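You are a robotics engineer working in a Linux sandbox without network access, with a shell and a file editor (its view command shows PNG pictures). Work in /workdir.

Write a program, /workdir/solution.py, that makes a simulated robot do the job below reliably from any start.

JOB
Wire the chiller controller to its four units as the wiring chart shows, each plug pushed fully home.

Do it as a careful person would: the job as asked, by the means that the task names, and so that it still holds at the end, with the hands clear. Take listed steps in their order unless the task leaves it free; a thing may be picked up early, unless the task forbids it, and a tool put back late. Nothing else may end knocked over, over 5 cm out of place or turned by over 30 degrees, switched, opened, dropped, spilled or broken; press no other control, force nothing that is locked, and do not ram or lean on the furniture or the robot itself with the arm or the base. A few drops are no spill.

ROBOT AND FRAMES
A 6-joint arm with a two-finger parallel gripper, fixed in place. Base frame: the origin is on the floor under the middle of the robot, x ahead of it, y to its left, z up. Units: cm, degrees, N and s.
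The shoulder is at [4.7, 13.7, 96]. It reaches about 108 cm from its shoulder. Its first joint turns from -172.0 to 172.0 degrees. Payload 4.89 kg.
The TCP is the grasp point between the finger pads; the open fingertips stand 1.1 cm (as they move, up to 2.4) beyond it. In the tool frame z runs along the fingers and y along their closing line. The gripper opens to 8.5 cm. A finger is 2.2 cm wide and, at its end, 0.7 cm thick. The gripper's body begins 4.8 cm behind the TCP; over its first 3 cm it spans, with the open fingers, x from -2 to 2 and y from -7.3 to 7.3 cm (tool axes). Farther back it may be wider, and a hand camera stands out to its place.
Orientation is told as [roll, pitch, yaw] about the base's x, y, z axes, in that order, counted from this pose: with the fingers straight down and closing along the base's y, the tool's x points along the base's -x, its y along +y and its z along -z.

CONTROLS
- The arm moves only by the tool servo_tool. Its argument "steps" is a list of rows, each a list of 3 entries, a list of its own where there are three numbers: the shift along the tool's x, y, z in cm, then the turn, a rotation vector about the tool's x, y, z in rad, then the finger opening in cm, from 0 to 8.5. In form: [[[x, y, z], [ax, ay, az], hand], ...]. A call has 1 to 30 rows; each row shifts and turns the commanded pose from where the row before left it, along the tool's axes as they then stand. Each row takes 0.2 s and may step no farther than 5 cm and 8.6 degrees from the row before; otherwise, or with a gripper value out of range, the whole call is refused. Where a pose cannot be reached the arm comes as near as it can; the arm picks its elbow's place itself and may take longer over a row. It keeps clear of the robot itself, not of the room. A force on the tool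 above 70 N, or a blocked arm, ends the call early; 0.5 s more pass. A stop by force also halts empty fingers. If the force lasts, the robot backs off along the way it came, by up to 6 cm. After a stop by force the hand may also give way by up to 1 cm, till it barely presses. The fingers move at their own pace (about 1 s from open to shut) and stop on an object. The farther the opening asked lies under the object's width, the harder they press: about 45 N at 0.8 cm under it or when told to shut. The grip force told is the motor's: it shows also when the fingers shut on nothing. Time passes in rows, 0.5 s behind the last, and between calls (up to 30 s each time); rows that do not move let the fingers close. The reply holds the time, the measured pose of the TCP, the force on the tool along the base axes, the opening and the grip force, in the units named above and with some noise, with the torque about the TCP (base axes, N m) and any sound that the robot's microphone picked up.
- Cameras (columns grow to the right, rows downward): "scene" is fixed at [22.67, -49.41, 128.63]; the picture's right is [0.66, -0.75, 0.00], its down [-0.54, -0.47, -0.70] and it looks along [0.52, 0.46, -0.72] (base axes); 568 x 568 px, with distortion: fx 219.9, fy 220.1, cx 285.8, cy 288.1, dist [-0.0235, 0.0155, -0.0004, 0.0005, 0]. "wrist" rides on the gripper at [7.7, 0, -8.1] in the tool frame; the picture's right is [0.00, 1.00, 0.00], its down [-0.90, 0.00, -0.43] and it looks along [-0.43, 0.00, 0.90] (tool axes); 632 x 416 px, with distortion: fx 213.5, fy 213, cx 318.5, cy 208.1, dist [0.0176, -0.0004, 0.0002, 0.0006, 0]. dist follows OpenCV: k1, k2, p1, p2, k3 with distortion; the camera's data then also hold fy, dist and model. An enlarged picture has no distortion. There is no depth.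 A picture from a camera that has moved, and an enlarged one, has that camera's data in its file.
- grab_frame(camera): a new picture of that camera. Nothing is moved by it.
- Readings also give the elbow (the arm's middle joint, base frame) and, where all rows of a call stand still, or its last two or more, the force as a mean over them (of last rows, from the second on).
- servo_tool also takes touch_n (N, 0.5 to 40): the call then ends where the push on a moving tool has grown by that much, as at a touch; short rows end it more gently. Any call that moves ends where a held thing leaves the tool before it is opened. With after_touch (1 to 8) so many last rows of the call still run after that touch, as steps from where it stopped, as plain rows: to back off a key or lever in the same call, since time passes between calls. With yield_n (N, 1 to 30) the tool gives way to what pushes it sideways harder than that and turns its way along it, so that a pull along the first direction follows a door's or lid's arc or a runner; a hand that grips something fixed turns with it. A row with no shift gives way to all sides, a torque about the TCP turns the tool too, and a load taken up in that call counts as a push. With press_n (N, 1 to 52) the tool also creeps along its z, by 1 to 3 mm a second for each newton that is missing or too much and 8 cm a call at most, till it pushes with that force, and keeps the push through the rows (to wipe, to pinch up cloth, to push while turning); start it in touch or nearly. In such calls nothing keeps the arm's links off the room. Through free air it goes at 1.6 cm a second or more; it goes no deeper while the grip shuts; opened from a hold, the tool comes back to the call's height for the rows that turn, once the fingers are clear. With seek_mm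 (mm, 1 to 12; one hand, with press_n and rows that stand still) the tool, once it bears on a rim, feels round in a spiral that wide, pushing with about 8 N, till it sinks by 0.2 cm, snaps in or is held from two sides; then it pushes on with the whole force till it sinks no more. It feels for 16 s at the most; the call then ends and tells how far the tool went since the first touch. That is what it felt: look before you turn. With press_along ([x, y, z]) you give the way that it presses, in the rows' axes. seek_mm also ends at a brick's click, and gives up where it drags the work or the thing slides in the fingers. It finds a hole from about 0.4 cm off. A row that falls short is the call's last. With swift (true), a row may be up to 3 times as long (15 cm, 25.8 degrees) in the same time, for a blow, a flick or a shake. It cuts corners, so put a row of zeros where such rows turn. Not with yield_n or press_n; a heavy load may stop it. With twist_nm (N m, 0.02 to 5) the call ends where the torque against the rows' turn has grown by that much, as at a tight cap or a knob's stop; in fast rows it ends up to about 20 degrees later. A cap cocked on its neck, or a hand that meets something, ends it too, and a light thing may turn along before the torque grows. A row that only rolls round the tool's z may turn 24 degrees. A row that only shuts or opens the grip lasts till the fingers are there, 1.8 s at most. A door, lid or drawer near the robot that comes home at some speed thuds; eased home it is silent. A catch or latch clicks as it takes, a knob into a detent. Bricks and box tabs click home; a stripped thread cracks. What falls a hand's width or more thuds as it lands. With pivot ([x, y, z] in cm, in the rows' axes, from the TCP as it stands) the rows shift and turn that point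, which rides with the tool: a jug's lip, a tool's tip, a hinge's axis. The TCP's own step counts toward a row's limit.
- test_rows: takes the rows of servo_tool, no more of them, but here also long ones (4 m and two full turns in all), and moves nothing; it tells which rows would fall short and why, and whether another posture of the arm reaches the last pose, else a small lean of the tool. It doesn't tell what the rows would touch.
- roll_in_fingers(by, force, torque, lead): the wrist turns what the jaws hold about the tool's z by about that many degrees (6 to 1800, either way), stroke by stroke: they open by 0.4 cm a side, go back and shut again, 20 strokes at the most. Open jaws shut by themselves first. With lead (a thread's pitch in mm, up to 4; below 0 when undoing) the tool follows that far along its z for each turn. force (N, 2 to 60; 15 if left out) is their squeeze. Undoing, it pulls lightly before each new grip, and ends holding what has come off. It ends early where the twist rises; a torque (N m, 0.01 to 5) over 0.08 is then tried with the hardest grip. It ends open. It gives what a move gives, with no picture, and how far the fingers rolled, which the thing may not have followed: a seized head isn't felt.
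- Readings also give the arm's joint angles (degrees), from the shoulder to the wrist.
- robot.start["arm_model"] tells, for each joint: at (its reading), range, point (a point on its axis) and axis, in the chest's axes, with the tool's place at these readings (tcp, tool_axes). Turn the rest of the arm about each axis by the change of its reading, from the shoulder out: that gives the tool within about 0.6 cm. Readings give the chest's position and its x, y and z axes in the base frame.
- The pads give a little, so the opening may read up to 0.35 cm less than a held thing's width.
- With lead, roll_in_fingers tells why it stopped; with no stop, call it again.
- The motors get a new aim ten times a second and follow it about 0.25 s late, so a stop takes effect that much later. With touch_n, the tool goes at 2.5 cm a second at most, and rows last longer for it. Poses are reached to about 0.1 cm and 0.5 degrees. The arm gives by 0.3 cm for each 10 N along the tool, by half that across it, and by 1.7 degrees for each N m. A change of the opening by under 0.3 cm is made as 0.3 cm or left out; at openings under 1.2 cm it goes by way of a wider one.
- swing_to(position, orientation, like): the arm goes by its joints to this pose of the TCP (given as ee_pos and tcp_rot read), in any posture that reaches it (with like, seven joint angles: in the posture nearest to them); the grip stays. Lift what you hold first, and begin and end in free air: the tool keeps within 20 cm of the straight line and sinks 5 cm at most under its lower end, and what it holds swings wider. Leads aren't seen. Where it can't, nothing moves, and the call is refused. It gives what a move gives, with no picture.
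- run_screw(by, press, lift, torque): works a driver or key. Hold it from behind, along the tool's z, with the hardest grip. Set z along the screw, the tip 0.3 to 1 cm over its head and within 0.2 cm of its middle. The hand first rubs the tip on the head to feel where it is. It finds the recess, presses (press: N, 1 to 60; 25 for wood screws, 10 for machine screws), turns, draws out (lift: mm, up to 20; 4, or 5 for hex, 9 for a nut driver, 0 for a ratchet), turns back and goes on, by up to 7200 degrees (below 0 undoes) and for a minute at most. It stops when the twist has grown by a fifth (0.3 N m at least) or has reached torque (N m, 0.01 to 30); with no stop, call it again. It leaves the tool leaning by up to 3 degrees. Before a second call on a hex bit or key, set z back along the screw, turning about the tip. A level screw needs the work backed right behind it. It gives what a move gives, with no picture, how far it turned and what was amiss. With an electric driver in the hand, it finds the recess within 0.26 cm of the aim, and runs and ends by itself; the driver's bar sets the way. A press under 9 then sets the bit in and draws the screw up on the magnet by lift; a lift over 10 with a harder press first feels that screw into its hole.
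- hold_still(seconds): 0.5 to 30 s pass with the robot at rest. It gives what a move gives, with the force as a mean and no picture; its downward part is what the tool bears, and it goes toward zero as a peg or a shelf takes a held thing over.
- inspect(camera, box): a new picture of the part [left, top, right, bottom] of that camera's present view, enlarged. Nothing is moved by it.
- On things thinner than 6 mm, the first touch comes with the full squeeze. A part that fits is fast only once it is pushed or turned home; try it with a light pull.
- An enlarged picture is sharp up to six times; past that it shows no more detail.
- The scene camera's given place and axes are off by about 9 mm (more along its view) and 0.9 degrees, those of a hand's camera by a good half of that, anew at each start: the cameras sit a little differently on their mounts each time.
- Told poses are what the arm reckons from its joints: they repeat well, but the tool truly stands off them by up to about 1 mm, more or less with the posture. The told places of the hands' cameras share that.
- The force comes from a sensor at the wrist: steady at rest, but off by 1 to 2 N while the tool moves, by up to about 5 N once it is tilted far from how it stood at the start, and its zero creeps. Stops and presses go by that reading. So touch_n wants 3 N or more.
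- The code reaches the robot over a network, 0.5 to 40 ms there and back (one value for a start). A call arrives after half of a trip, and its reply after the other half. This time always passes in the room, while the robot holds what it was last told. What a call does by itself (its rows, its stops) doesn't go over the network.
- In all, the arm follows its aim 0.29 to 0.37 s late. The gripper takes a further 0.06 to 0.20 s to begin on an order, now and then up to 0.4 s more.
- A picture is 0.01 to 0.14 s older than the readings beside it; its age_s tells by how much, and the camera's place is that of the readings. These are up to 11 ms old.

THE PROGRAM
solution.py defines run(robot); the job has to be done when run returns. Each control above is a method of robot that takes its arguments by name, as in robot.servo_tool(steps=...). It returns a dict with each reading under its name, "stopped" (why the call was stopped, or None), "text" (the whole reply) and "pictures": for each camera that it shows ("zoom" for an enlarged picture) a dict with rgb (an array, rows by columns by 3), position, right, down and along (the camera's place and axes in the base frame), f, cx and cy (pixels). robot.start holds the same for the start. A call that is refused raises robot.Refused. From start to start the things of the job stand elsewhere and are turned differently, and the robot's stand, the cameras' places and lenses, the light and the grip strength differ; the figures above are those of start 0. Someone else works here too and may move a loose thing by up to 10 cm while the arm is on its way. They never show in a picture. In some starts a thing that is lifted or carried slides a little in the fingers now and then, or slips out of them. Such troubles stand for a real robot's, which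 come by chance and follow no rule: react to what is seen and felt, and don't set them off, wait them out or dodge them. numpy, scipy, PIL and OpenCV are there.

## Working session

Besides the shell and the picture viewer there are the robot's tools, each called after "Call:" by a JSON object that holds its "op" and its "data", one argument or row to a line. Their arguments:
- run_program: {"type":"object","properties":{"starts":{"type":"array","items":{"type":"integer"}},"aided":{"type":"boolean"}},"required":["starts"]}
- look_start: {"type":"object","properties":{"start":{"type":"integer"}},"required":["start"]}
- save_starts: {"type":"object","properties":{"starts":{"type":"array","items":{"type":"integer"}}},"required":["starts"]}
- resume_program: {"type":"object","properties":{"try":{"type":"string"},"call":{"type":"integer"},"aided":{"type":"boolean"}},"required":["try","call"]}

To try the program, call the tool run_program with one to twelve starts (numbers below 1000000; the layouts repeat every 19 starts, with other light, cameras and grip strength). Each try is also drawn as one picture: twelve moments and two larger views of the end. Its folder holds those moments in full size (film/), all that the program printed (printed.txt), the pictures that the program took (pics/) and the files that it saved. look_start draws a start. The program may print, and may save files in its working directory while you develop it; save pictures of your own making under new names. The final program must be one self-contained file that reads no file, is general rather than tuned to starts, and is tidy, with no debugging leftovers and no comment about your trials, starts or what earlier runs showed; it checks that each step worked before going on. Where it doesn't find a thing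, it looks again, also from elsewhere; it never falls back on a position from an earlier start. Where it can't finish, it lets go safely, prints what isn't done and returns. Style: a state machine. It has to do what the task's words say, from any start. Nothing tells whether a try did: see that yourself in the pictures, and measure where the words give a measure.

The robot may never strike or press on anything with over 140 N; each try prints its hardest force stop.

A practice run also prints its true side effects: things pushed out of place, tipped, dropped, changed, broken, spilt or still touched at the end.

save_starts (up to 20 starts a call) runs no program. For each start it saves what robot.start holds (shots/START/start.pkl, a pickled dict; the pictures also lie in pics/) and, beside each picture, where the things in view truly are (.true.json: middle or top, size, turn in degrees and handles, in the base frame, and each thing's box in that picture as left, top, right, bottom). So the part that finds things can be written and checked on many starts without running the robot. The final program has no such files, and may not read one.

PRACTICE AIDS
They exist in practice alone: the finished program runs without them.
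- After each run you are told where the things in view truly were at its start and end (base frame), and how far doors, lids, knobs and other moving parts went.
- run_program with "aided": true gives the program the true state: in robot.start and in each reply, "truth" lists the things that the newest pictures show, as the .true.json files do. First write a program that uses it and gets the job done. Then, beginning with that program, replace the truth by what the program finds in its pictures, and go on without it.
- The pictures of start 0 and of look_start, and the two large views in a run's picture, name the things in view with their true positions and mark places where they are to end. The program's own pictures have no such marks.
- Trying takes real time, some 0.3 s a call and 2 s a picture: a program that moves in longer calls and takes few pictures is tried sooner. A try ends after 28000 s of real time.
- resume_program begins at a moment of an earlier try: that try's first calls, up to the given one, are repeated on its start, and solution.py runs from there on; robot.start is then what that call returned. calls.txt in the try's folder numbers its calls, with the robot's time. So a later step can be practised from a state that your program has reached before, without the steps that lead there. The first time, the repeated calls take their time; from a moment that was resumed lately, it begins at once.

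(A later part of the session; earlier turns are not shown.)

View /tmp/m0.png

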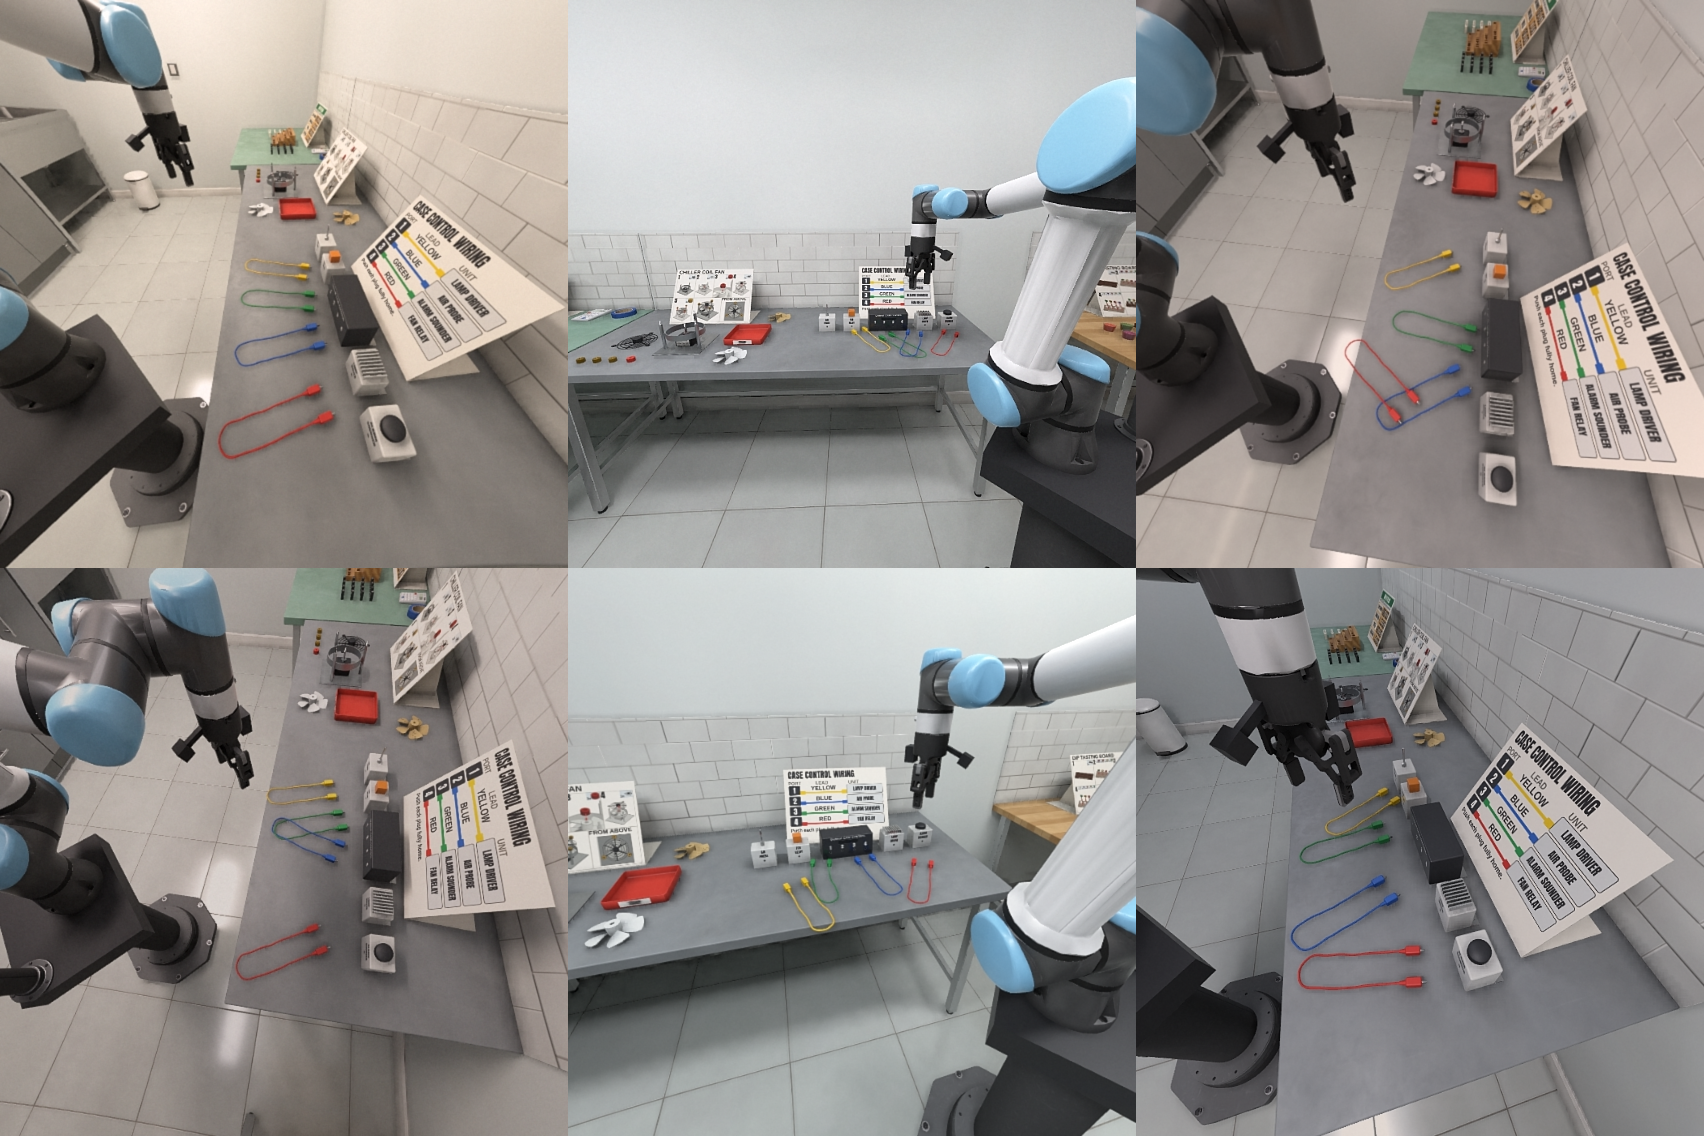

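View /tmp/w0.png

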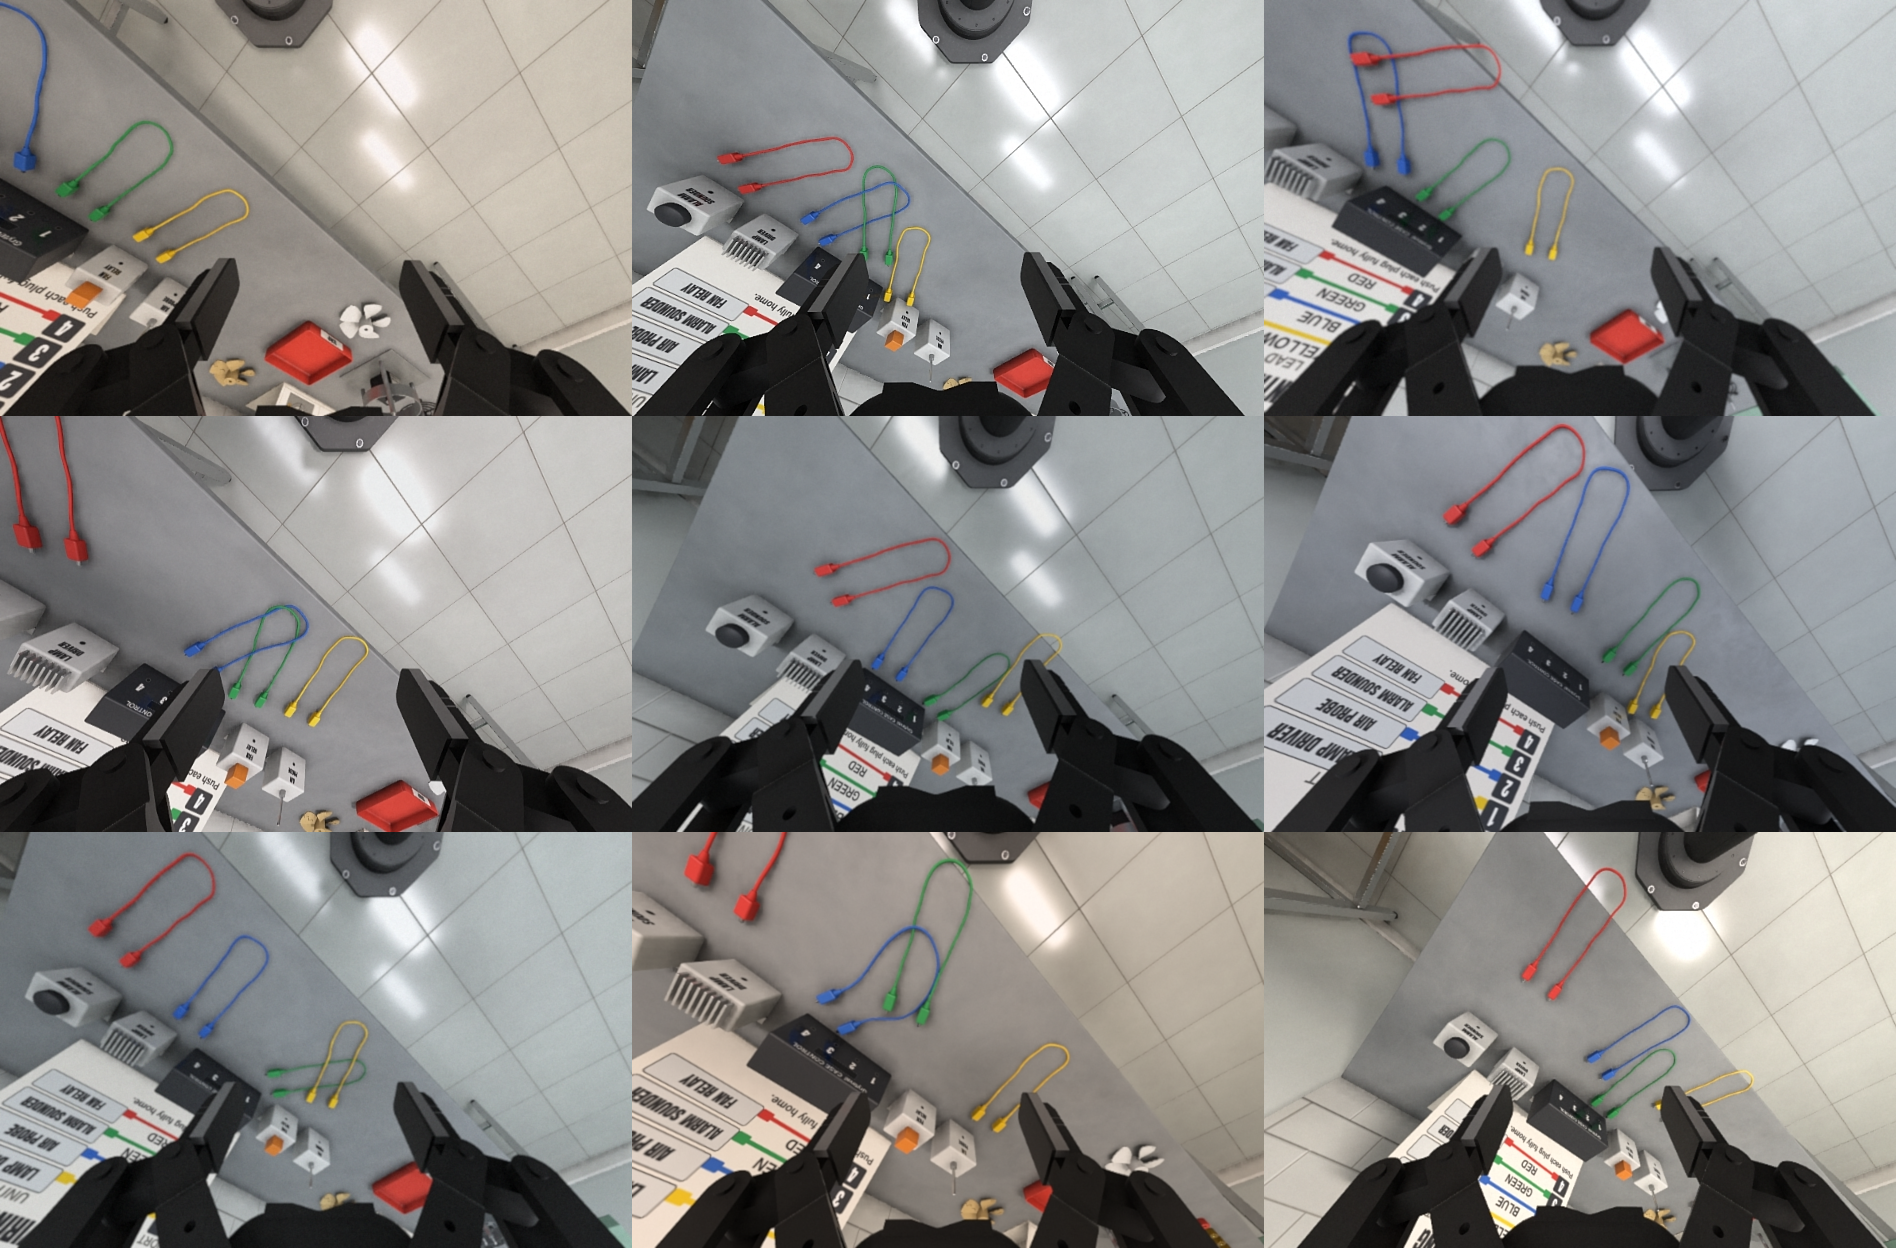

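View /tmp/m1.png

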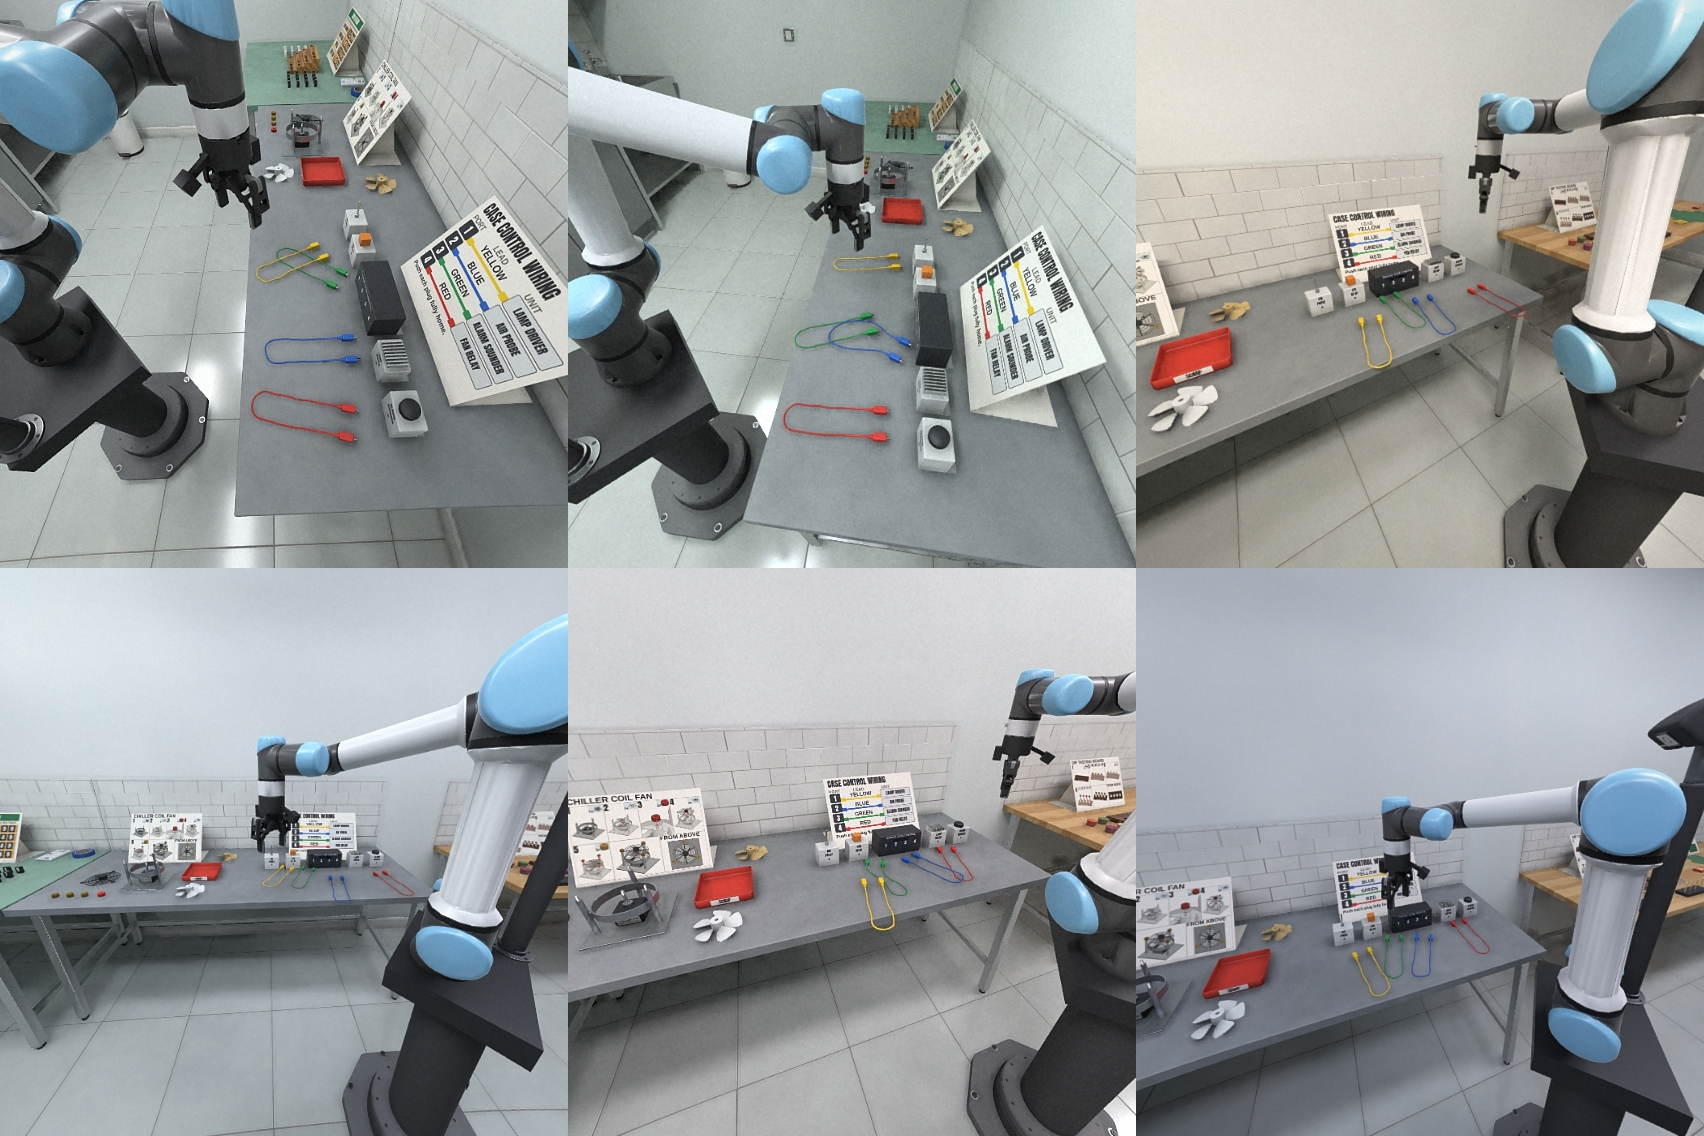

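View /tmp/m2.png

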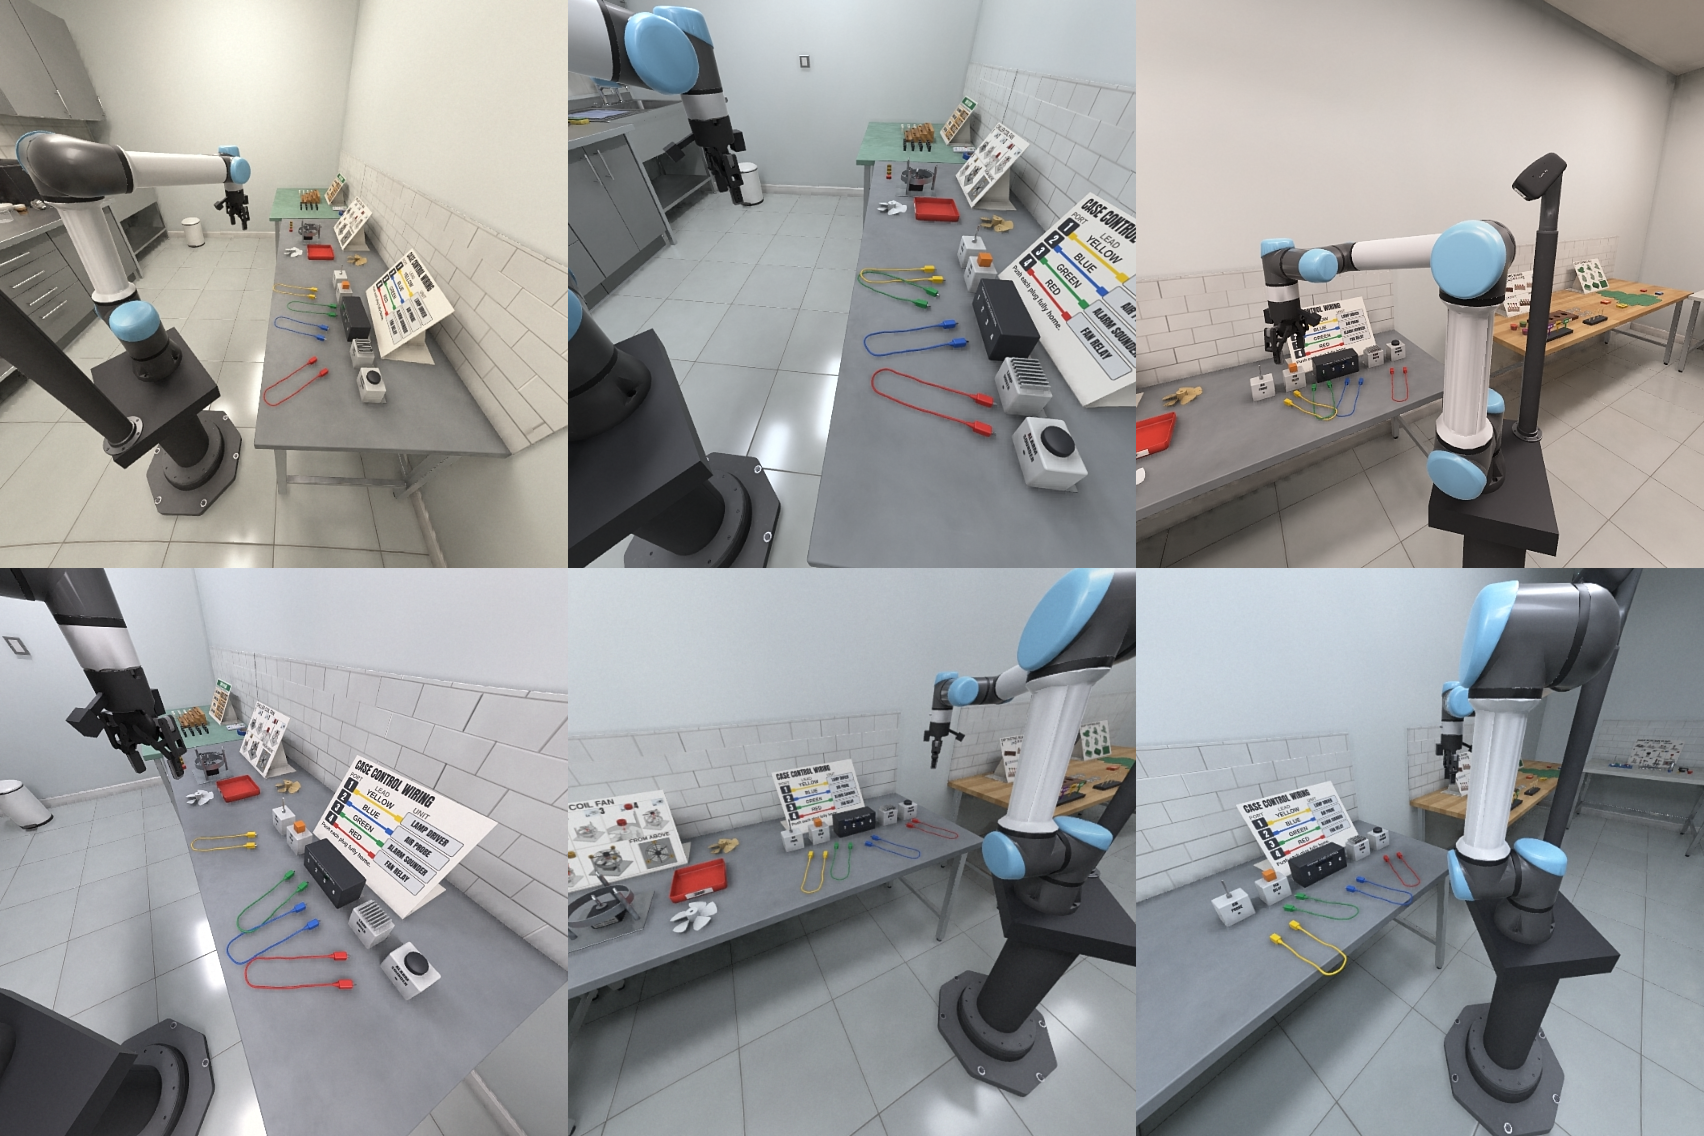

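View /tmp/w1.png

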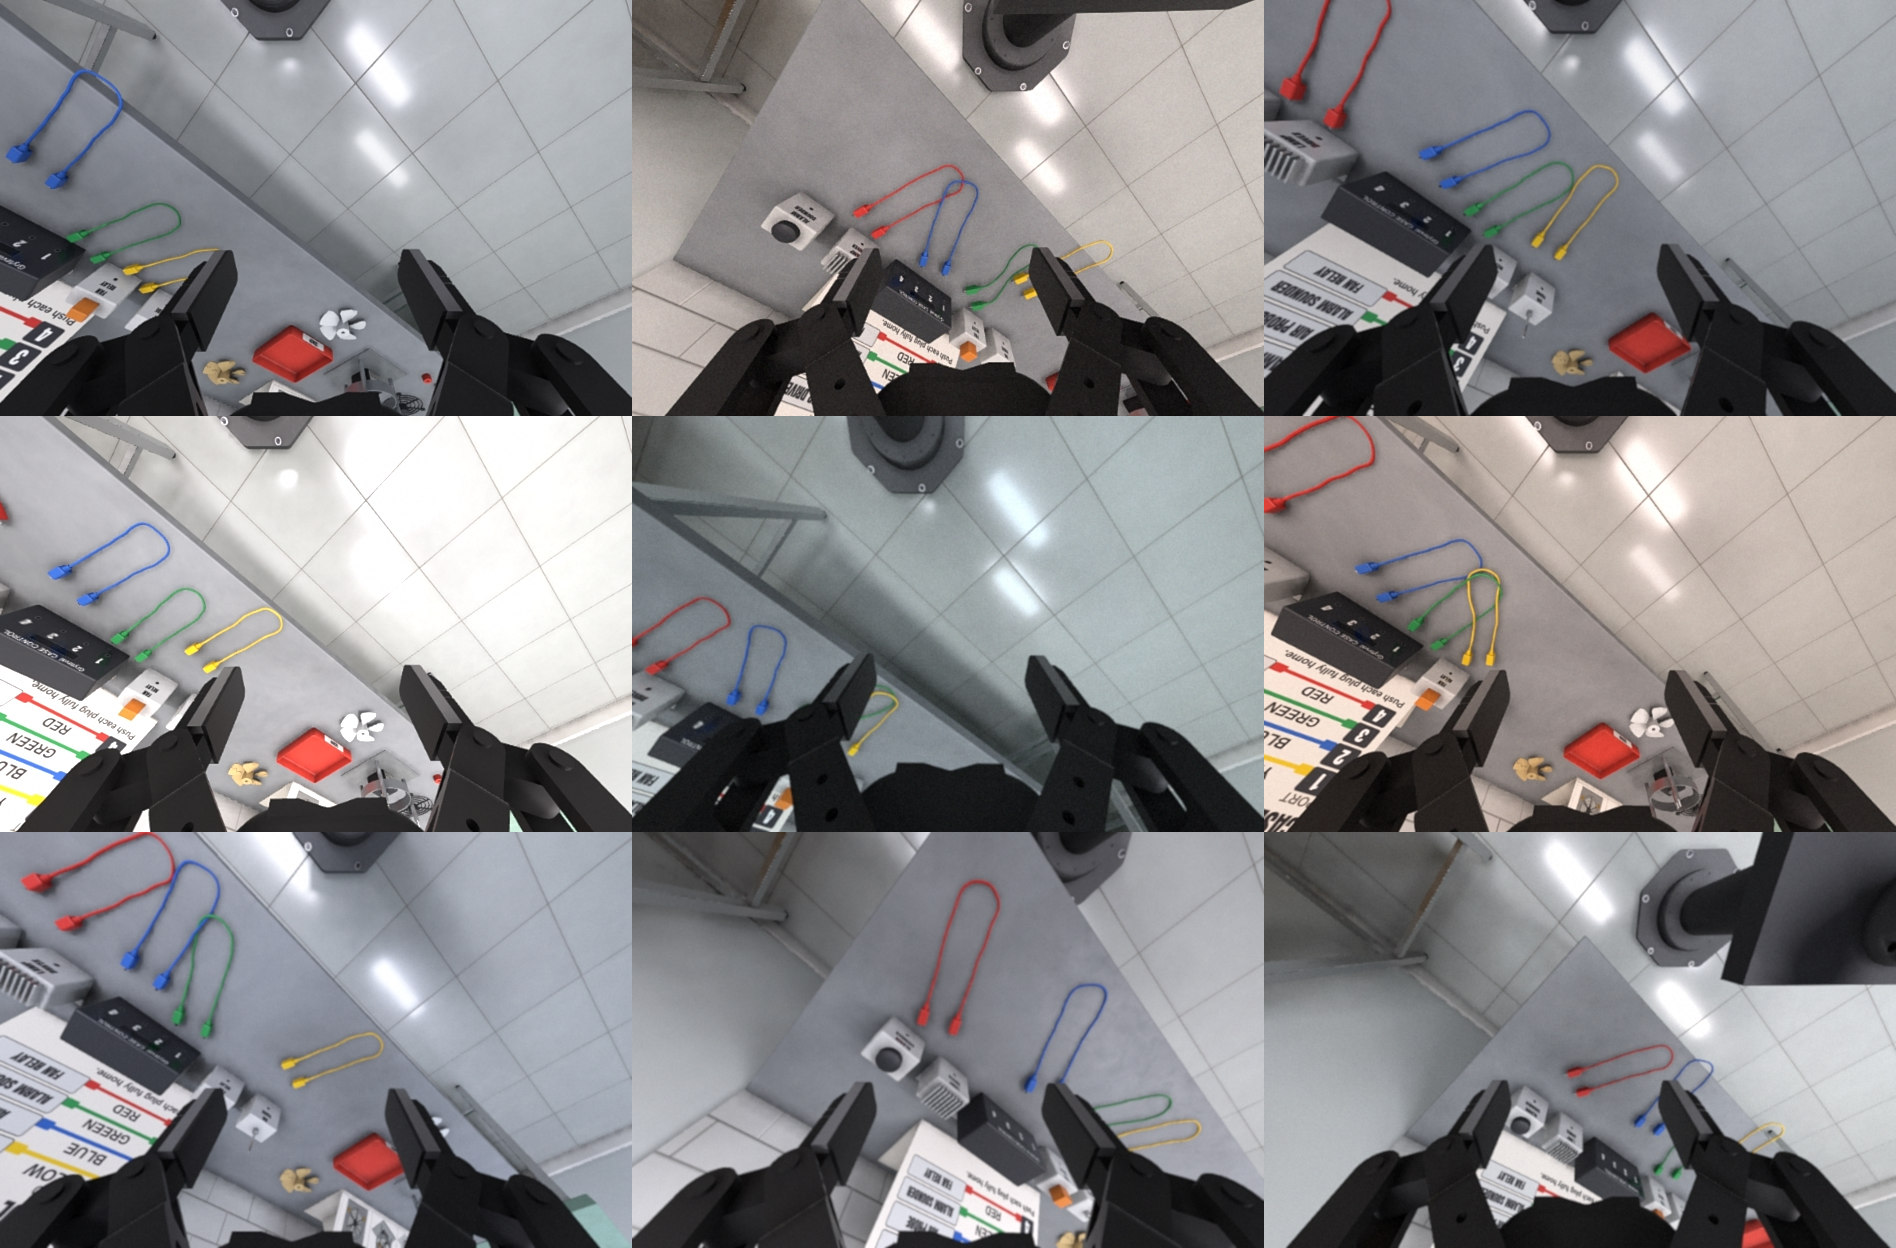

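```bash
cd /workdir; python3 -c "
import pickle,json,numpy as np
for i in range(19):
    s=pickle.load(open(f'shots/{i}/start.pkl','rb'))
    t=json.load(open(f'shots/{i}/pics/000_scene.true.json'))['things']
    print(i,s['ee_pos'],s['tcp_rot'],'sh',s['arm_model']['point'][0],s['chest position'],'cam',s['pictures']['scene']['position'],round(s['pictures']['scene']['f']),round(s['pictures']['wrist']['f']), (s['pictures']['wrist']['position']-s['ee_pos']).round(1), s['pictures']['wrist']['along'].round(2))
    print('    ',[(x['name'][0],x['centre'],x['yaw'],x['tilt']) for x in t if 'plug' in x['name']], set(x['name'] for x in t if 'plug' not in x['name'] and 'lead' not in x['name']))
"
```

```text
0 [53.12, 17.83, 103.64] [0.1, 0.2, -0.2] sh [6.0, 0.0, 0.0] [0.01, -0.01, 96.01] cam [ 22.67 -49.41 128.63] 220 214 [-7.7 -0.   8.2] [ 0.43  0.   -0.9 ]
     [('r', [40.5, -42.1, 74.8], -119.0, 90), ('r', [37.6, -47.4, 74.8], -119.0, 90), ('b', [54.0, -31.5, 74.8], -124.0, 90), ('b', [50.7, -36.5, 74.8], -124.0, 90), ('y', [73.7, -14.1, 74.8], -152.0, 90), ('y', [68.4, -17.0, 74.8], -152.0, 90), ('g', [63.9, -23.6, 74.8], -145.0, 90), ('g', [58.9, -27.0, 74.8], -145.0, 90)] set()
1 [47.0, -10.77, 107.66] [0.0, 0.0, 0.0] sh [6.0, 0.0, 0.0] [0.02, 0.0, 96.01] cam [  5.84  64.1  129.21] 264 214 [-7.7  0.1  8.2] [ 0.43 -0.   -0.9 ]
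     [('r', [54.1, -50.1, 74.8], -169.0, 90), ('r', [48.2, -51.2, 74.8], -169.0, 90), ('b', [66.5, -38.1, 74.8], -157.0, 90), ('b', [60.9, -40.4, 74.8], -151.0, 90), ('y', [85.7, -20.8, 74.8], -106.0, 90), ('y', [84.0, -26.6, 74.8], -106.0, 90), ('g', [71.9, -24.9, 74.8], -101.0, 90), ('g', [70.7, -30.6, 74.9], -100.0, 89)] set()
2 [53.87, -5.6, 110.6] [0.0, 0.0, -0.1] sh [6.0, 0.0, 0.0] [-0.02, 0.0, 96.02] cam [ 40.4  -49.48 144.45] 270 214 [-7.7  0.1  8.1] [ 0.43 -0.   -0.9 ]
     [('r', [45.1, -41.3, 74.8], -173.0, 90), ('r', [39.1, -41.9, 74.8], -174.0, 90), ('b', [57.3, -42.3, 74.8], -105.0, 90), ('b', [55.7, -48.1, 74.8], -105.0, 90), ('y', [79.9, -12.8, 74.8], -105.0, 90), ('y', [78.3, -18.6, 74.8], -105.0, 90), ('g', [68.6, -36.7, 74.8], -144.0, 90), ('g', [63.7, -40.1, 74.8], -144.0, 90)] set()
3 [54.23, -11.42, 101.85] [0.0, 0.0, 0.0] sh [6.0, 0.0, 0.0] [0.01, 0.0, 96.01] cam [ 40.33 -49.59 144.38] 250 214 [-7.8 -0.   8.2] [ 0.43 -0.   -0.9 ]
     [('r', [51.2, -46.6, 74.8], -107.0, 90), ('r', [49.5, -52.3, 74.8], -107.0, 90), ('b', [74.5, -31.8, 74.9], -149.0, 90), ('b', [68.7, -33.8, 74.8], -150.0, 90), ('y', [87.3, -11.7, 74.8], -120.0, 90), ('y', [84.3, -16.9, 74.8], -120.0, 90), ('g', [81.5, -22.9, 74.8], -122.0, 90), ('g', [78.9, -28.1, 74.8], -118.0, 90)] set()
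4 [42.46, -18.54, 105.66] [-0.1, 0.1, 0.0] sh [6.0, 0.0, 0.0] [0.0, -0.01, 96.0] cam [ 22.55  49.04 128.91] 289 214 [-7.6 -0.1  8.2] [ 0.43 -0.   -0.9 ]
     [('r', [49.0, -38.7, 74.8], -164.0, 90), ('r', [43.2, -40.3, 74.8], -164.0, 90), ('b', [66.7, -29.0, 74.8], -125.0, 90), ('b', [63.3, -33.9, 74.8], -125.0, 90), ('y', [77.6, -3.6, 74.8], -118.0, 90), ('y', [74.8, -8.9, 74.8], -118.0, 90), ('g', [79.9, -19.6, 74.8], -149.0, 90), ('g', [74.7, -22.7, 74.8], -149.0, 90)] set()
5 [42.58, -36.06, 105.56] [0.0, 0.0, 0.0] sh [6.0, 0.0, 0.0] [-0.02, 0.0, 96.01] cam [ 22.71 -64.59 128.56] 277 214 [-7.6  0.   8.2] [ 0.43  0.   -0.9 ]
     [('r', [38.7, -53.1, 74.8], -147.0, 90), ('r', [33.6, -56.3, 74.8], -147.0, 90), ('b', [48.8, -37.3, 74.8], -115.0, 90), ('b', [46.3, -42.7, 74.8], -115.0, 90), ('y', [77.4, -18.5, 74.8], -106.0, 90), ('y', [75.7, -24.3, 74.8], -106.0, 90), ('g', [64.3, -25.8, 74.8], -127.0, 90), ('g', [60.7, -30.5, 74.8], -127.0, 90)] {'wiring chart'}
6 [47.33, -27.43, 109.34] [0.0, 0.0, 0.1] sh [6.0, 0.0, 0.0] [0.0, -0.02, 95.99] cam [ 22.55 -64.49 144.51] 285 214 [-7.7  0.   8.2] [ 0.43 -0.   -0.9 ]
     [('r', [43.0, -62.4, 74.8], -148.0, 90), ('r', [37.9, -65.5, 74.8], -148.0, 90), ('b', [57.3, -51.7, 74.8], -136.0, 90), ('b', [53.0, -55.9, 74.8], -136.0, 90), ('y', [77.1, -23.7, 74.8], -111.0, 90), ('y', [75.3, -29.4, 74.9], -113.0, 90), ('g', [74.4, -37.1, 74.8], -172.0, 90), ('g', [68.4, -37.9, 74.8], -170.0, 90)] set()
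7 [58.44, -16.12, 102.24] [0.0, 0.0, 0.0] sh [6.0, 0.0, 0.0] [-0.0, -0.01, 96.0] cam [ 22.57 -64.3  144.64] 302 214 [-7.6  0.   8.2] [ 0.43  0.   -0.9 ]
     [('r', [46.0, -44.5, 74.8], -133.0, 90), ('r', [41.9, -48.9, 74.8], -133.0, 90), ('b', [64.2, -34.2, 74.8], -159.0, 90), ('b', [58.6, -36.3, 74.8], -159.0, 90), ('y', [88.0, -4.9, 74.8], -126.0, 90), ('y', [84.5, -9.8, 74.8], -126.0, 90), ('g', [61.8, -20.6, 74.8], -114.0, 90), ('g', [59.4, -26.1, 74.8], -114.0, 90)] set()
8 [42.18, -44.29, 109.28] [0.0, 0.0, 0.0] sh [6.0, 0.0, 0.0] [0.02, -0.0, 96.0] cam [ 40.24  48.91 128.93] 285 214 [-7.7  0.1  8.2] [ 0.43  0.   -0.9 ]
     [('r', [43.6, -50.2, 74.8], -129.0, 90), ('r', [39.8, -54.9, 74.8], -129.0, 90), ('b', [63.4, -38.4, 74.8], -144.0, 90), ('b', [58.6, -41.9, 74.8], -144.0, 90), ('y', [77.6, -21.3, 74.8], -150.0, 90), ('y', [72.4, -24.3, 74.8], -150.0, 90), ('g', [75.6, -36.6, 74.8], -134.0, 90), ('g', [71.4, -40.9, 74.8], -134.0, 90)] set()
9 [53.66, 16.15, 105.51] [0.2, 0.0, 0.0] sh [6.0, 0.0, 0.0] [-0.0, 0.01, 96.02] cam [  5.78  64.11 129.07] 233 214 [-7.7  0.   8.2] [ 0.43  0.   -0.9 ]
     [('r', [42.8, -51.4, 74.8], -123.0, 90), ('r', [39.6, -56.5, 74.8], -123.0, 90), ('b', [58.8, -31.6, 74.8], -143.0, 90), ('b', [54.0, -35.2, 74.8], -143.0, 90), ('y', [85.9, -24.7, 74.8], -166.0, 90), ('y', [80.0, -26.2, 74.8], -166.0, 90), ('g', [76.5, -31.8, 74.8], -160.0, 90), ('g', [70.9, -33.9, 74.8], -160.0, 90)] set()
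10 [36.65, -27.86, 106.82] [0.0, 0.0, 0.0] sh [6.0, 0.0, 0.0] [-0.0, -0.01, 96.0] cam [ 40.49  64.   128.92] 280 214 [-7.6  0.1  8.2] [ 0.43  0.   -0.9 ]
     [('r', [53.8, -43.8, 74.8], -150.0, 90), ('r', [48.6, -46.7, 74.8], -152.0, 90), ('b', [64.1, -29.1, 74.8], -109.0, 90), ('b', [61.4, -34.4, 74.8], -106.0, 90), ('y', [72.5, -7.4, 74.8], -148.0, 90), ('y', [67.4, -10.6, 74.8], -148.0, 90), ('g', [77.0, -20.8, 74.8], -163.0, 90), ('g', [71.3, -22.5, 74.8], -163.0, 90)] set()
11 [57.78, 3.03, 107.02] [0.0, 0.0, 0.0] sh [6.0, 0.0, 0.0] [-0.01, -0.01, 95.98] cam [ 22.48  63.9  145.13] 261 214 [-7.8  0.   8.2] [ 0.43  0.   -0.9 ]
     [('r', [52.5, -38.0, 74.8], -134.0, 90), ('r', [48.3, -42.4, 74.8], -134.0, 90), ('b', [63.8, -22.1, 74.8], -160.0, 90), ('b', [58.2, -24.2, 74.8], -160.0, 90), ('y', [80.7, -1.4, 74.8], -126.0, 90), ('y', [77.2, -6.3, 74.8], -126.0, 90), ('g', [74.9, -16.1, 74.8], -151.0, 90), ('g', [69.7, -19.0, 74.8], -151.0, 90)] set()
12 [57.05, 20.69, 109.56] [0.0, -0.1, 0.0] sh [6.0, 0.0, 0.0] [0.02, -0.01, 95.99] cam [  5.72 -64.27 144.79] 222 214 [-7.6  0.1  8.1] [ 0.43  0.   -0.9 ]
     [('r', [47.9, -34.0, 74.8], -99.0, 90), ('r', [46.9, -39.9, 74.8], -99.0, 90), ('b', [64.0, -26.4, 74.8], -155.0, 90), ('b', [58.5, -28.9, 74.8], -155.0, 90), ('y', [81.6, -5.7, 74.8], -151.0, 90), ('y', [76.3, -8.6, 74.8], -151.0, 90), ('g', [78.1, -20.5, 74.8], -147.0, 90), ('g', [73.0, -23.8, 74.8], -147.0, 90)] set()
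13 [42.03, 17.91, 102.89] [0.0, 0.0, 0.0] sh [6.0, 0.0, 0.0] [0.01, -0.0, 96.01] cam [ 22.64 -49.24 128.75] 291 214 [-7.8  0.1  8.2] [ 0.43  0.   -0.9 ]
     [('r', [62.3, -42.3, 74.8], -151.0, 90), ('r', [57.0, -45.2, 74.8], -151.0, 90), ('b', [73.6, -25.3, 74.8], -121.0, 90), ('b', [70.6, -30.5, 74.8], -121.0, 90), ('y', [88.0, -6.9, 74.8], -128.0, 90), ('y', [85.8, -12.0, 74.8], -132.0, 90), ('g', [80.2, -14.6, 74.8], -168.0, 90), ('g', [74.1, -16.0, 74.8], -152.0, 90)] set()
14 [56.06, 2.89, 109.65] [0.0, -0.1, 0.0] sh [6.0, 0.0, 0.0] [0.0, 0.0, 96.01] cam [  5.27  63.79 145.24] 296 214 [-7.7  0.1  8.2] [ 0.43 -0.   -0.9 ]
     [('r', [46.5, -50.5, 74.8], -161.0, 90), ('r', [40.8, -52.5, 74.8], -161.0, 90), ('b', [62.6, -37.8, 74.8], -165.0, 90), ('b', [56.8, -39.4, 74.8], -165.0, 90), ('y', [78.2, -19.6, 74.8], -106.0, 90), ('y', [78.1, -25.1, 74.8], -114.0, 90), ('g', [74.2, -30.7, 74.8], -150.0, 90), ('g', [69.1, -34.2, 74.8], -139.0, 90)] set()
15 [54.81, -11.77, 110.12] [0.0, -0.1, 0.0] sh [6.0, 0.0, 0.0] [-0.01, -0.01, 96.01] cam [ 22.85 -49.72 128.64] 222 214 [-7.6  0.   8.1] [ 0.43  0.   -0.9 ]
     [('r', [45.4, -54.3, 74.8], -161.0, 90), ('r', [39.7, -56.3, 74.8], -161.0, 90), ('b', [55.0, -41.7, 74.9], -135.0, 90), ('b', [51.2, -46.3, 74.8], -134.0, 90), ('y', [79.5, -15.8, 74.8], -157.0, 90), ('y', [74.0, -18.1, 74.8], -157.0, 90), ('g', [65.3, -35.4, 74.8], -117.0, 90), ('g', [62.2, -40.6, 74.8], -118.0, 90)] set()
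16 [42.45, -43.46, 104.38] [0.0, 0.0, 0.0] sh [6.0, 0.0, 0.0] [-0.0, -0.0, 95.99] cam [ 40.35  64.   128.83] 244 214 [-7.7  0.1  8.2] [ 0.43 -0.   -0.9 ]
     [('r', [49.6, -43.5, 74.8], -109.0, 90), ('r', [47.7, -49.2, 74.8], -109.0, 90), ('b', [64.1, -21.7, 74.8], -103.0, 90), ('b', [62.7, -27.6, 74.8], -103.0, 90), ('y', [84.6, -7.1, 74.8], -162.0, 90), ('y', [78.9, -9.0, 74.8], -162.0, 90), ('g', [77.0, -16.4, 74.8], -164.0, 90), ('g', [71.3, -18.1, 74.8], -164.0, 90)] set()
17 [16.99, -47.68, 107.24] [0.0, -0.1, 0.2] sh [6.0, 0.0, 0.0] [0.0, 0.01, 95.99] cam [ 39.85  48.89 128.92] 260 214 [-7.6 -0.   8.2] [ 0.43  0.   -0.9 ]
     [('r', [42.4, -47.7, 74.8], -161.0, 90), ('r', [36.7, -49.7, 74.8], -161.0, 90), ('b', [54.7, -27.8, 74.8], -119.0, 90), ('b', [51.8, -33.1, 74.8], -119.0, 90), ('y', [72.7, -7.0, 74.8], -127.0, 90), ('y', [69.0, -11.8, 74.8], -127.0, 90), ('g', [73.0, -19.9, 74.8], -110.0, 90), ('g', [71.0, -25.5, 74.8], -110.0, 90)] set()
18 [50.42, -21.57, 104.14] [-0.1, 0.0, 0.0] sh [6.0, 0.0, 0.0] [0.02, -0.01, 95.99] cam [  5.89 -64.49 128.8 ] 286 214 [-7.7  0.1  8.2] [ 0.43 -0.   -0.9 ]
     [('r', [56.1, -39.2, 74.8], -103.0, 90), ('r', [54.8, -45.1, 74.8], -103.0, 90), ('b', [72.5, -24.2, 74.8], -156.0, 90), ('b', [67.0, -26.7, 74.8], -156.0, 90), ('y', [93.3, -11.0, 74.8], -129.0, 90), ('y', [87.6, -14.0, 74.8], -131.0, 90), ('g', [83.2, -16.9, 74.8], -145.0, 90), ('g', [78.4, -20.2, 74.8], -150.0, 90)] set()
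```

```bash
mkdir -p /workdir/dev; cd /workdir; cat > dev/base.py <<'EOF'
import numpy as np, cv2, pickle, time, os
from scipy.spatial.transform import Rotation as Rot
R0=np.diag([-1.,1.,-1.])
def rpy(r): return Rot.from_euler('xyz',r,degrees=True).as_matrix()@R0
def ori(yaw,tilt=0.): return Rot.from_euler('xyz',[0,-tilt,yaw],degrees=True).as_matrix()@R0
class Arm:
    def __init__(s,robot):
        s.r=robot; s.last=robot.start; s.grip=8.5; s.n=0
    @property
    def p(s): return np.array(s.last['ee_pos'],float)
    @property
    def R(s): return rpy(s.last['tcp_rot'])
    def rows(s,p,R,grip=None,step=4.5,turn=8.):
        if grip is not None: s.grip=grip
        p0,Ra=s.p,s.R
        rv=Rot.from_matrix(Ra.T@R).as_rotvec()
        n=max(1,int(np.ceil(max(np.linalg.norm(p-p0)/step,np.degrees(np.linalg.norm(rv))/turn))))
        out=[]
        for i in range(n):
            Ri=Ra@Rot.from_rotvec(rv*i/n).as_matrix()
            out.append([(Ri.T@(p-p0)/n).tolist(),(rv/n).tolist(),s.grip])
        return out
    def go(s,p,R,grip=None,step=4.5,**kw):
        rows=s.rows(np.array(p,float),R,grip,step)
        for i in range(0,len(rows),30):
            s.last=s.r.servo_tool(steps=rows[i:i+30],**kw)
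        return s.last
    def save(s,rep,name):
        pickle.dump(rep,open(name+'.pkl','wb'))
    def look(s,name,box=None,cam='wrist'):
        rep=s.r.grab_frame(camera=cam) if box is None else s.r.inspect(camera=cam,box=box)
        s.save(rep,name); return rep
EOF
cat dev/base.py > solution.py; cat >> solution.py <<'EOF'
def run(robot):
    print(os.getcwd(), os.path.exists('/workdir/dev/base.py'))
    a=Arm(robot)
    t=time.time()
    r=a.go([55,-25,104],ori(-45)); print(r['text'], r.keys(), r['pictures'].keys(), time.time()-t)
    r=a.look('a'); print(r['text'], r.keys(), time.time()-t)
    r=a.look('az',[216,140,416,272]); print(r['text'], {k:(v if k!='rgb' else v.shape) for k,v in r['pictures']['zoom'].items()}, time.time()-t)
    r=a.go([58,-30,88],ori(-45,25)); print(r['text'])
    a.look('b')
    a.look('bz',[216,140,416,272])
    r=a.go([60,-32,82],ori(-45,25)); print(r['text'])
    a.look('c')
    a.look('cz',[216,140,416,272])
    a.look('s',cam='scene')
    a.look('sz',[250,230,400,380],cam='scene')
    r=a.go([55,-25,100],ori(-45,0))
    r=a.go([63.9,-23.6,80],ori(-55,0))
    a.look('d')
    a.look('dz',[246,150,386,290])
    r=a.go([55,-25,100],ori(-45,0))
EOF
```

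```text
(no output)
```

Call:
{"op": "run_program", "data": {
  "starts": [0],
  "aided": true
}}

```text
start 0: the program ran to its end; ended at 11 s after 16 calls; force stops 0; side effects: none; picture: runs/003_start0/film.png
truly, at the start (base frame, cm): red lead middle [27.8, -38.6, 74.3]; red plug middle [40.5, -42.1, 74.8], turned -119.0 degrees; red plug middle [37.6, -47.4, 74.8], turned -119.0 degrees; blue lead middle [41.8, -26.9, 74.3]; blue plug middle [54.0, -31.5, 74.8], turned -124.0 degrees; blue plug middle [50.7, -36.5, 74.8], turned -124.0 degrees; yellow lead middle [65.1, -4.3, 74.3]; yellow plug middle [73.7, -14.1, 74.8], turned -152.0 degrees; yellow plug middle [68.4, -17.0, 74.8], turned -152.0 degrees; green lead middle [54.2, -14.8, 74.3]; green plug middle [63.9, -23.6, 74.8], turned -145.0 degrees; green plug middle [58.9, -27.0, 74.8], turned -145.0 degrees
truly, at the end (base frame, cm): red lead middle [27.8, -38.6, 74.3]; red plug middle [40.5, -42.1, 74.8], turned -119.0 degrees; red plug middle [37.6, -47.4, 74.8], turned -119.0 degrees; blue lead middle [41.8, -26.9, 74.3]; blue plug middle [54.0, -31.5, 74.8], turned -124.0 degrees; blue plug middle [50.7, -36.5, 74.8], turned -124.0 degrees; yellow lead middle [65.1, -4.3, 74.3]; yellow plug middle [73.7, -14.1, 74.8], turned -152.0 degrees; yellow plug middle [68.4, -17.0, 74.8], turned -152.0 degrees; green lead middle [54.2, -14.8, 74.3]; green plug middle [63.9, -23.6, 74.8], turned -145.0 degrees; green plug middle [58.9, -27.0, 74.8], turned -145.0 degrees; wiring chart middle [78.3, -48.7, 87.3], turned -132.0 degrees
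/workdir/runs/003_start0 True
clock: 2.9
ee_pos: [54.99, -25.03, 103.91]
tcp_rot: [0.1, 0.0, -44.8]
force: [-0.2, 0.0, -0.1]
ft_torque: [0.01, -0.04, -0.01]
width: 8.51
gripper_force: 0.0
joint angles: [-41.2, 7.4, 0.0, 97.5, 104.8, 89.9, 3.6]
elbow: [10.58, -3.11, 138.1]
joints allow a turn about the tool's z of: [170.0, -170.0]
chest position: [0.01, -0.02, 96.01]
chest axes: [[1.0, -0.0001, 0.0], [0.0001, 1.0, 0.0], [0.0, 0.0, 1.0]] dict_keys(['stopped', 'text', 'clock', 'ee_pos', 'tcp_rot', 'force', 'ft_torque', 'width', 'gripper_force', 'joint angles', 'elbow', "joints allow a turn about the tool's z of", 'chest position', 'chest axes', 'truth', 'pictures']) dict_keys([]) 1.1525342464447021
taken dict_keys(['stopped', 'text', 'taken', 'truth', 'pictures']) 2.002967119216919
3.14 times; it has an f, cx and cy of its own {'position': array([ 49.5 , -19.68, 112.07]), 'right': array([0.7049, 0.7093, 0.0019]), 'down': array([ 0.6395, -0.6369,  0.4307]), 'along': array([ 0.3066, -0.3024, -0.9025]), 'f': 670.9, 'cx': 323.9, 'cy': 214.0, 'age_s': 0.022, 'rgb': (415, 632, 3)} 2.6086554527282715
clock: 4.4
ee_pos: [57.97, -29.92, 88.08]
tcp_rot: [-0.3, -24.6, -45.0]
force: [-0.1, -0.5, -1.2]
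ft_torque: [-0.05, -0.1, -0.05]
width: 8.51
gripper_force: 0.1
joint angles: [-42.2, 19.7, 0.0, 120.4, 164.7, 91.5, 2.6]
elbow: [17.1, -9.11, 136.0]
joints allow a turn about the tool's z of: [170.0, -170.0]
chest position: [0.01, -0.01, 96.01]
chest axes: [[1.0, 0.0, 0.0], [0.0, 1.0, 0.0], [0.0, 0.0, 1.0]]
clock: 5.5
ee_pos: [60.1, -32.05, 81.94]
tcp_rot: [0.1, -25.1, -45.3]
force: [0.2, -1.0, -0.7]
ft_torque: [0.05, -0.04, -0.03]
width: 8.51
gripper_force: 0.0
joint angles: [-42.6, 30.1, 0.0, 117.7, 172.9, 91.0, 2.4]
elbow: [22.19, -13.9, 132.82]
joints allow a turn about the tool's z of: [170.0, -170.0]
chest position: [0.02, -0.02, 96.01]
chest axes: [[1.0, 0.0, -0.0001], [0.0, 1.0, 0.0001], [0.0001, -0.0001, 1.0]]
```

```bash
cd /workdir; ls runs/003_start0 runs/003_start0/pics; cat runs/003_start0/calls.txt | cut -c1-200; cat > dev/mont.py <<'EOF'
import sys,cv2,numpy as np
def mont(ims,out,cols=2,scale=1.0):
    ims=[cv2.imread(i) if isinstance(i,str) else i for i in ims]
    h=max(i.shape[0] for i in ims); w=max(i.shape[1] for i in ims)
    ims=[cv2.copyMakeBorder(i,0,h-i.shape[0],0,w-i.shape[1],0) for i in ims]
    while len(ims)%cols: ims.append(np.zeros_like(ims[0]))
    m=np.vstack([np.hstack(ims[i:i+cols]) for i in range(0,len(ims),cols)])
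    if scale!=1: m=cv2.resize(m,None,fx=scale,fy=scale,interpolation=cv2.INTER_AREA if scale<1 else cv2.INTER_CUBIC)
    cv2.imwrite(out,m)
if __name__=='__main__':
    mont(sys.argv[3:],'/tmp/m.png',int(sys.argv[1]),float(sys.argv[2]))
EOF
python3 dev/mont.py 3 1 runs/003_start0/pics/*.png
```

```text
runs/003_start0:
a.pkl
az.pkl
b.pkl
bz.pkl
c.pkl
calls.txt
cz.pkl
d.pkl
dz.pkl
film
film.png
pics
printed.txt
s.pkl
solution.py
sz.pkl

runs/003_start0/pics:
000_scene.json
000_scene.png
000_wrist.json
000_wrist.png
002_wrist.json
002_wrist.png
003_zoom.json
003_zoom.png
005_wrist.json
005_wrist.png
006_zoom.json
006_zoom.png
009_wrist.json
009_wrist.png
010_zoom.json
010_zoom.png
011_scene.json
011_scene.png
012_zoom.json
012_zoom.png
015_wrist.json
015_wrist.png
016_zoom.json
016_zoom.png
1 2.9 s servo_tool
2 2.9 s grab_frame
3 2.9 s inspect
4 4.4 s servo_tool
5 4.4 s grab_frame
6 4.5 s inspect
7 5.5 s servo_tool
8 5.6 s grab_frame
9 5.6 s inspect
10 5.6 s grab_frame
11 5.7 s inspect
12 7.3 s servo_tool
13 9.0 s servo_tool
14 9.0 s grab_frame
15 9.1 s inspect
16 10.8 s servo_tool
```

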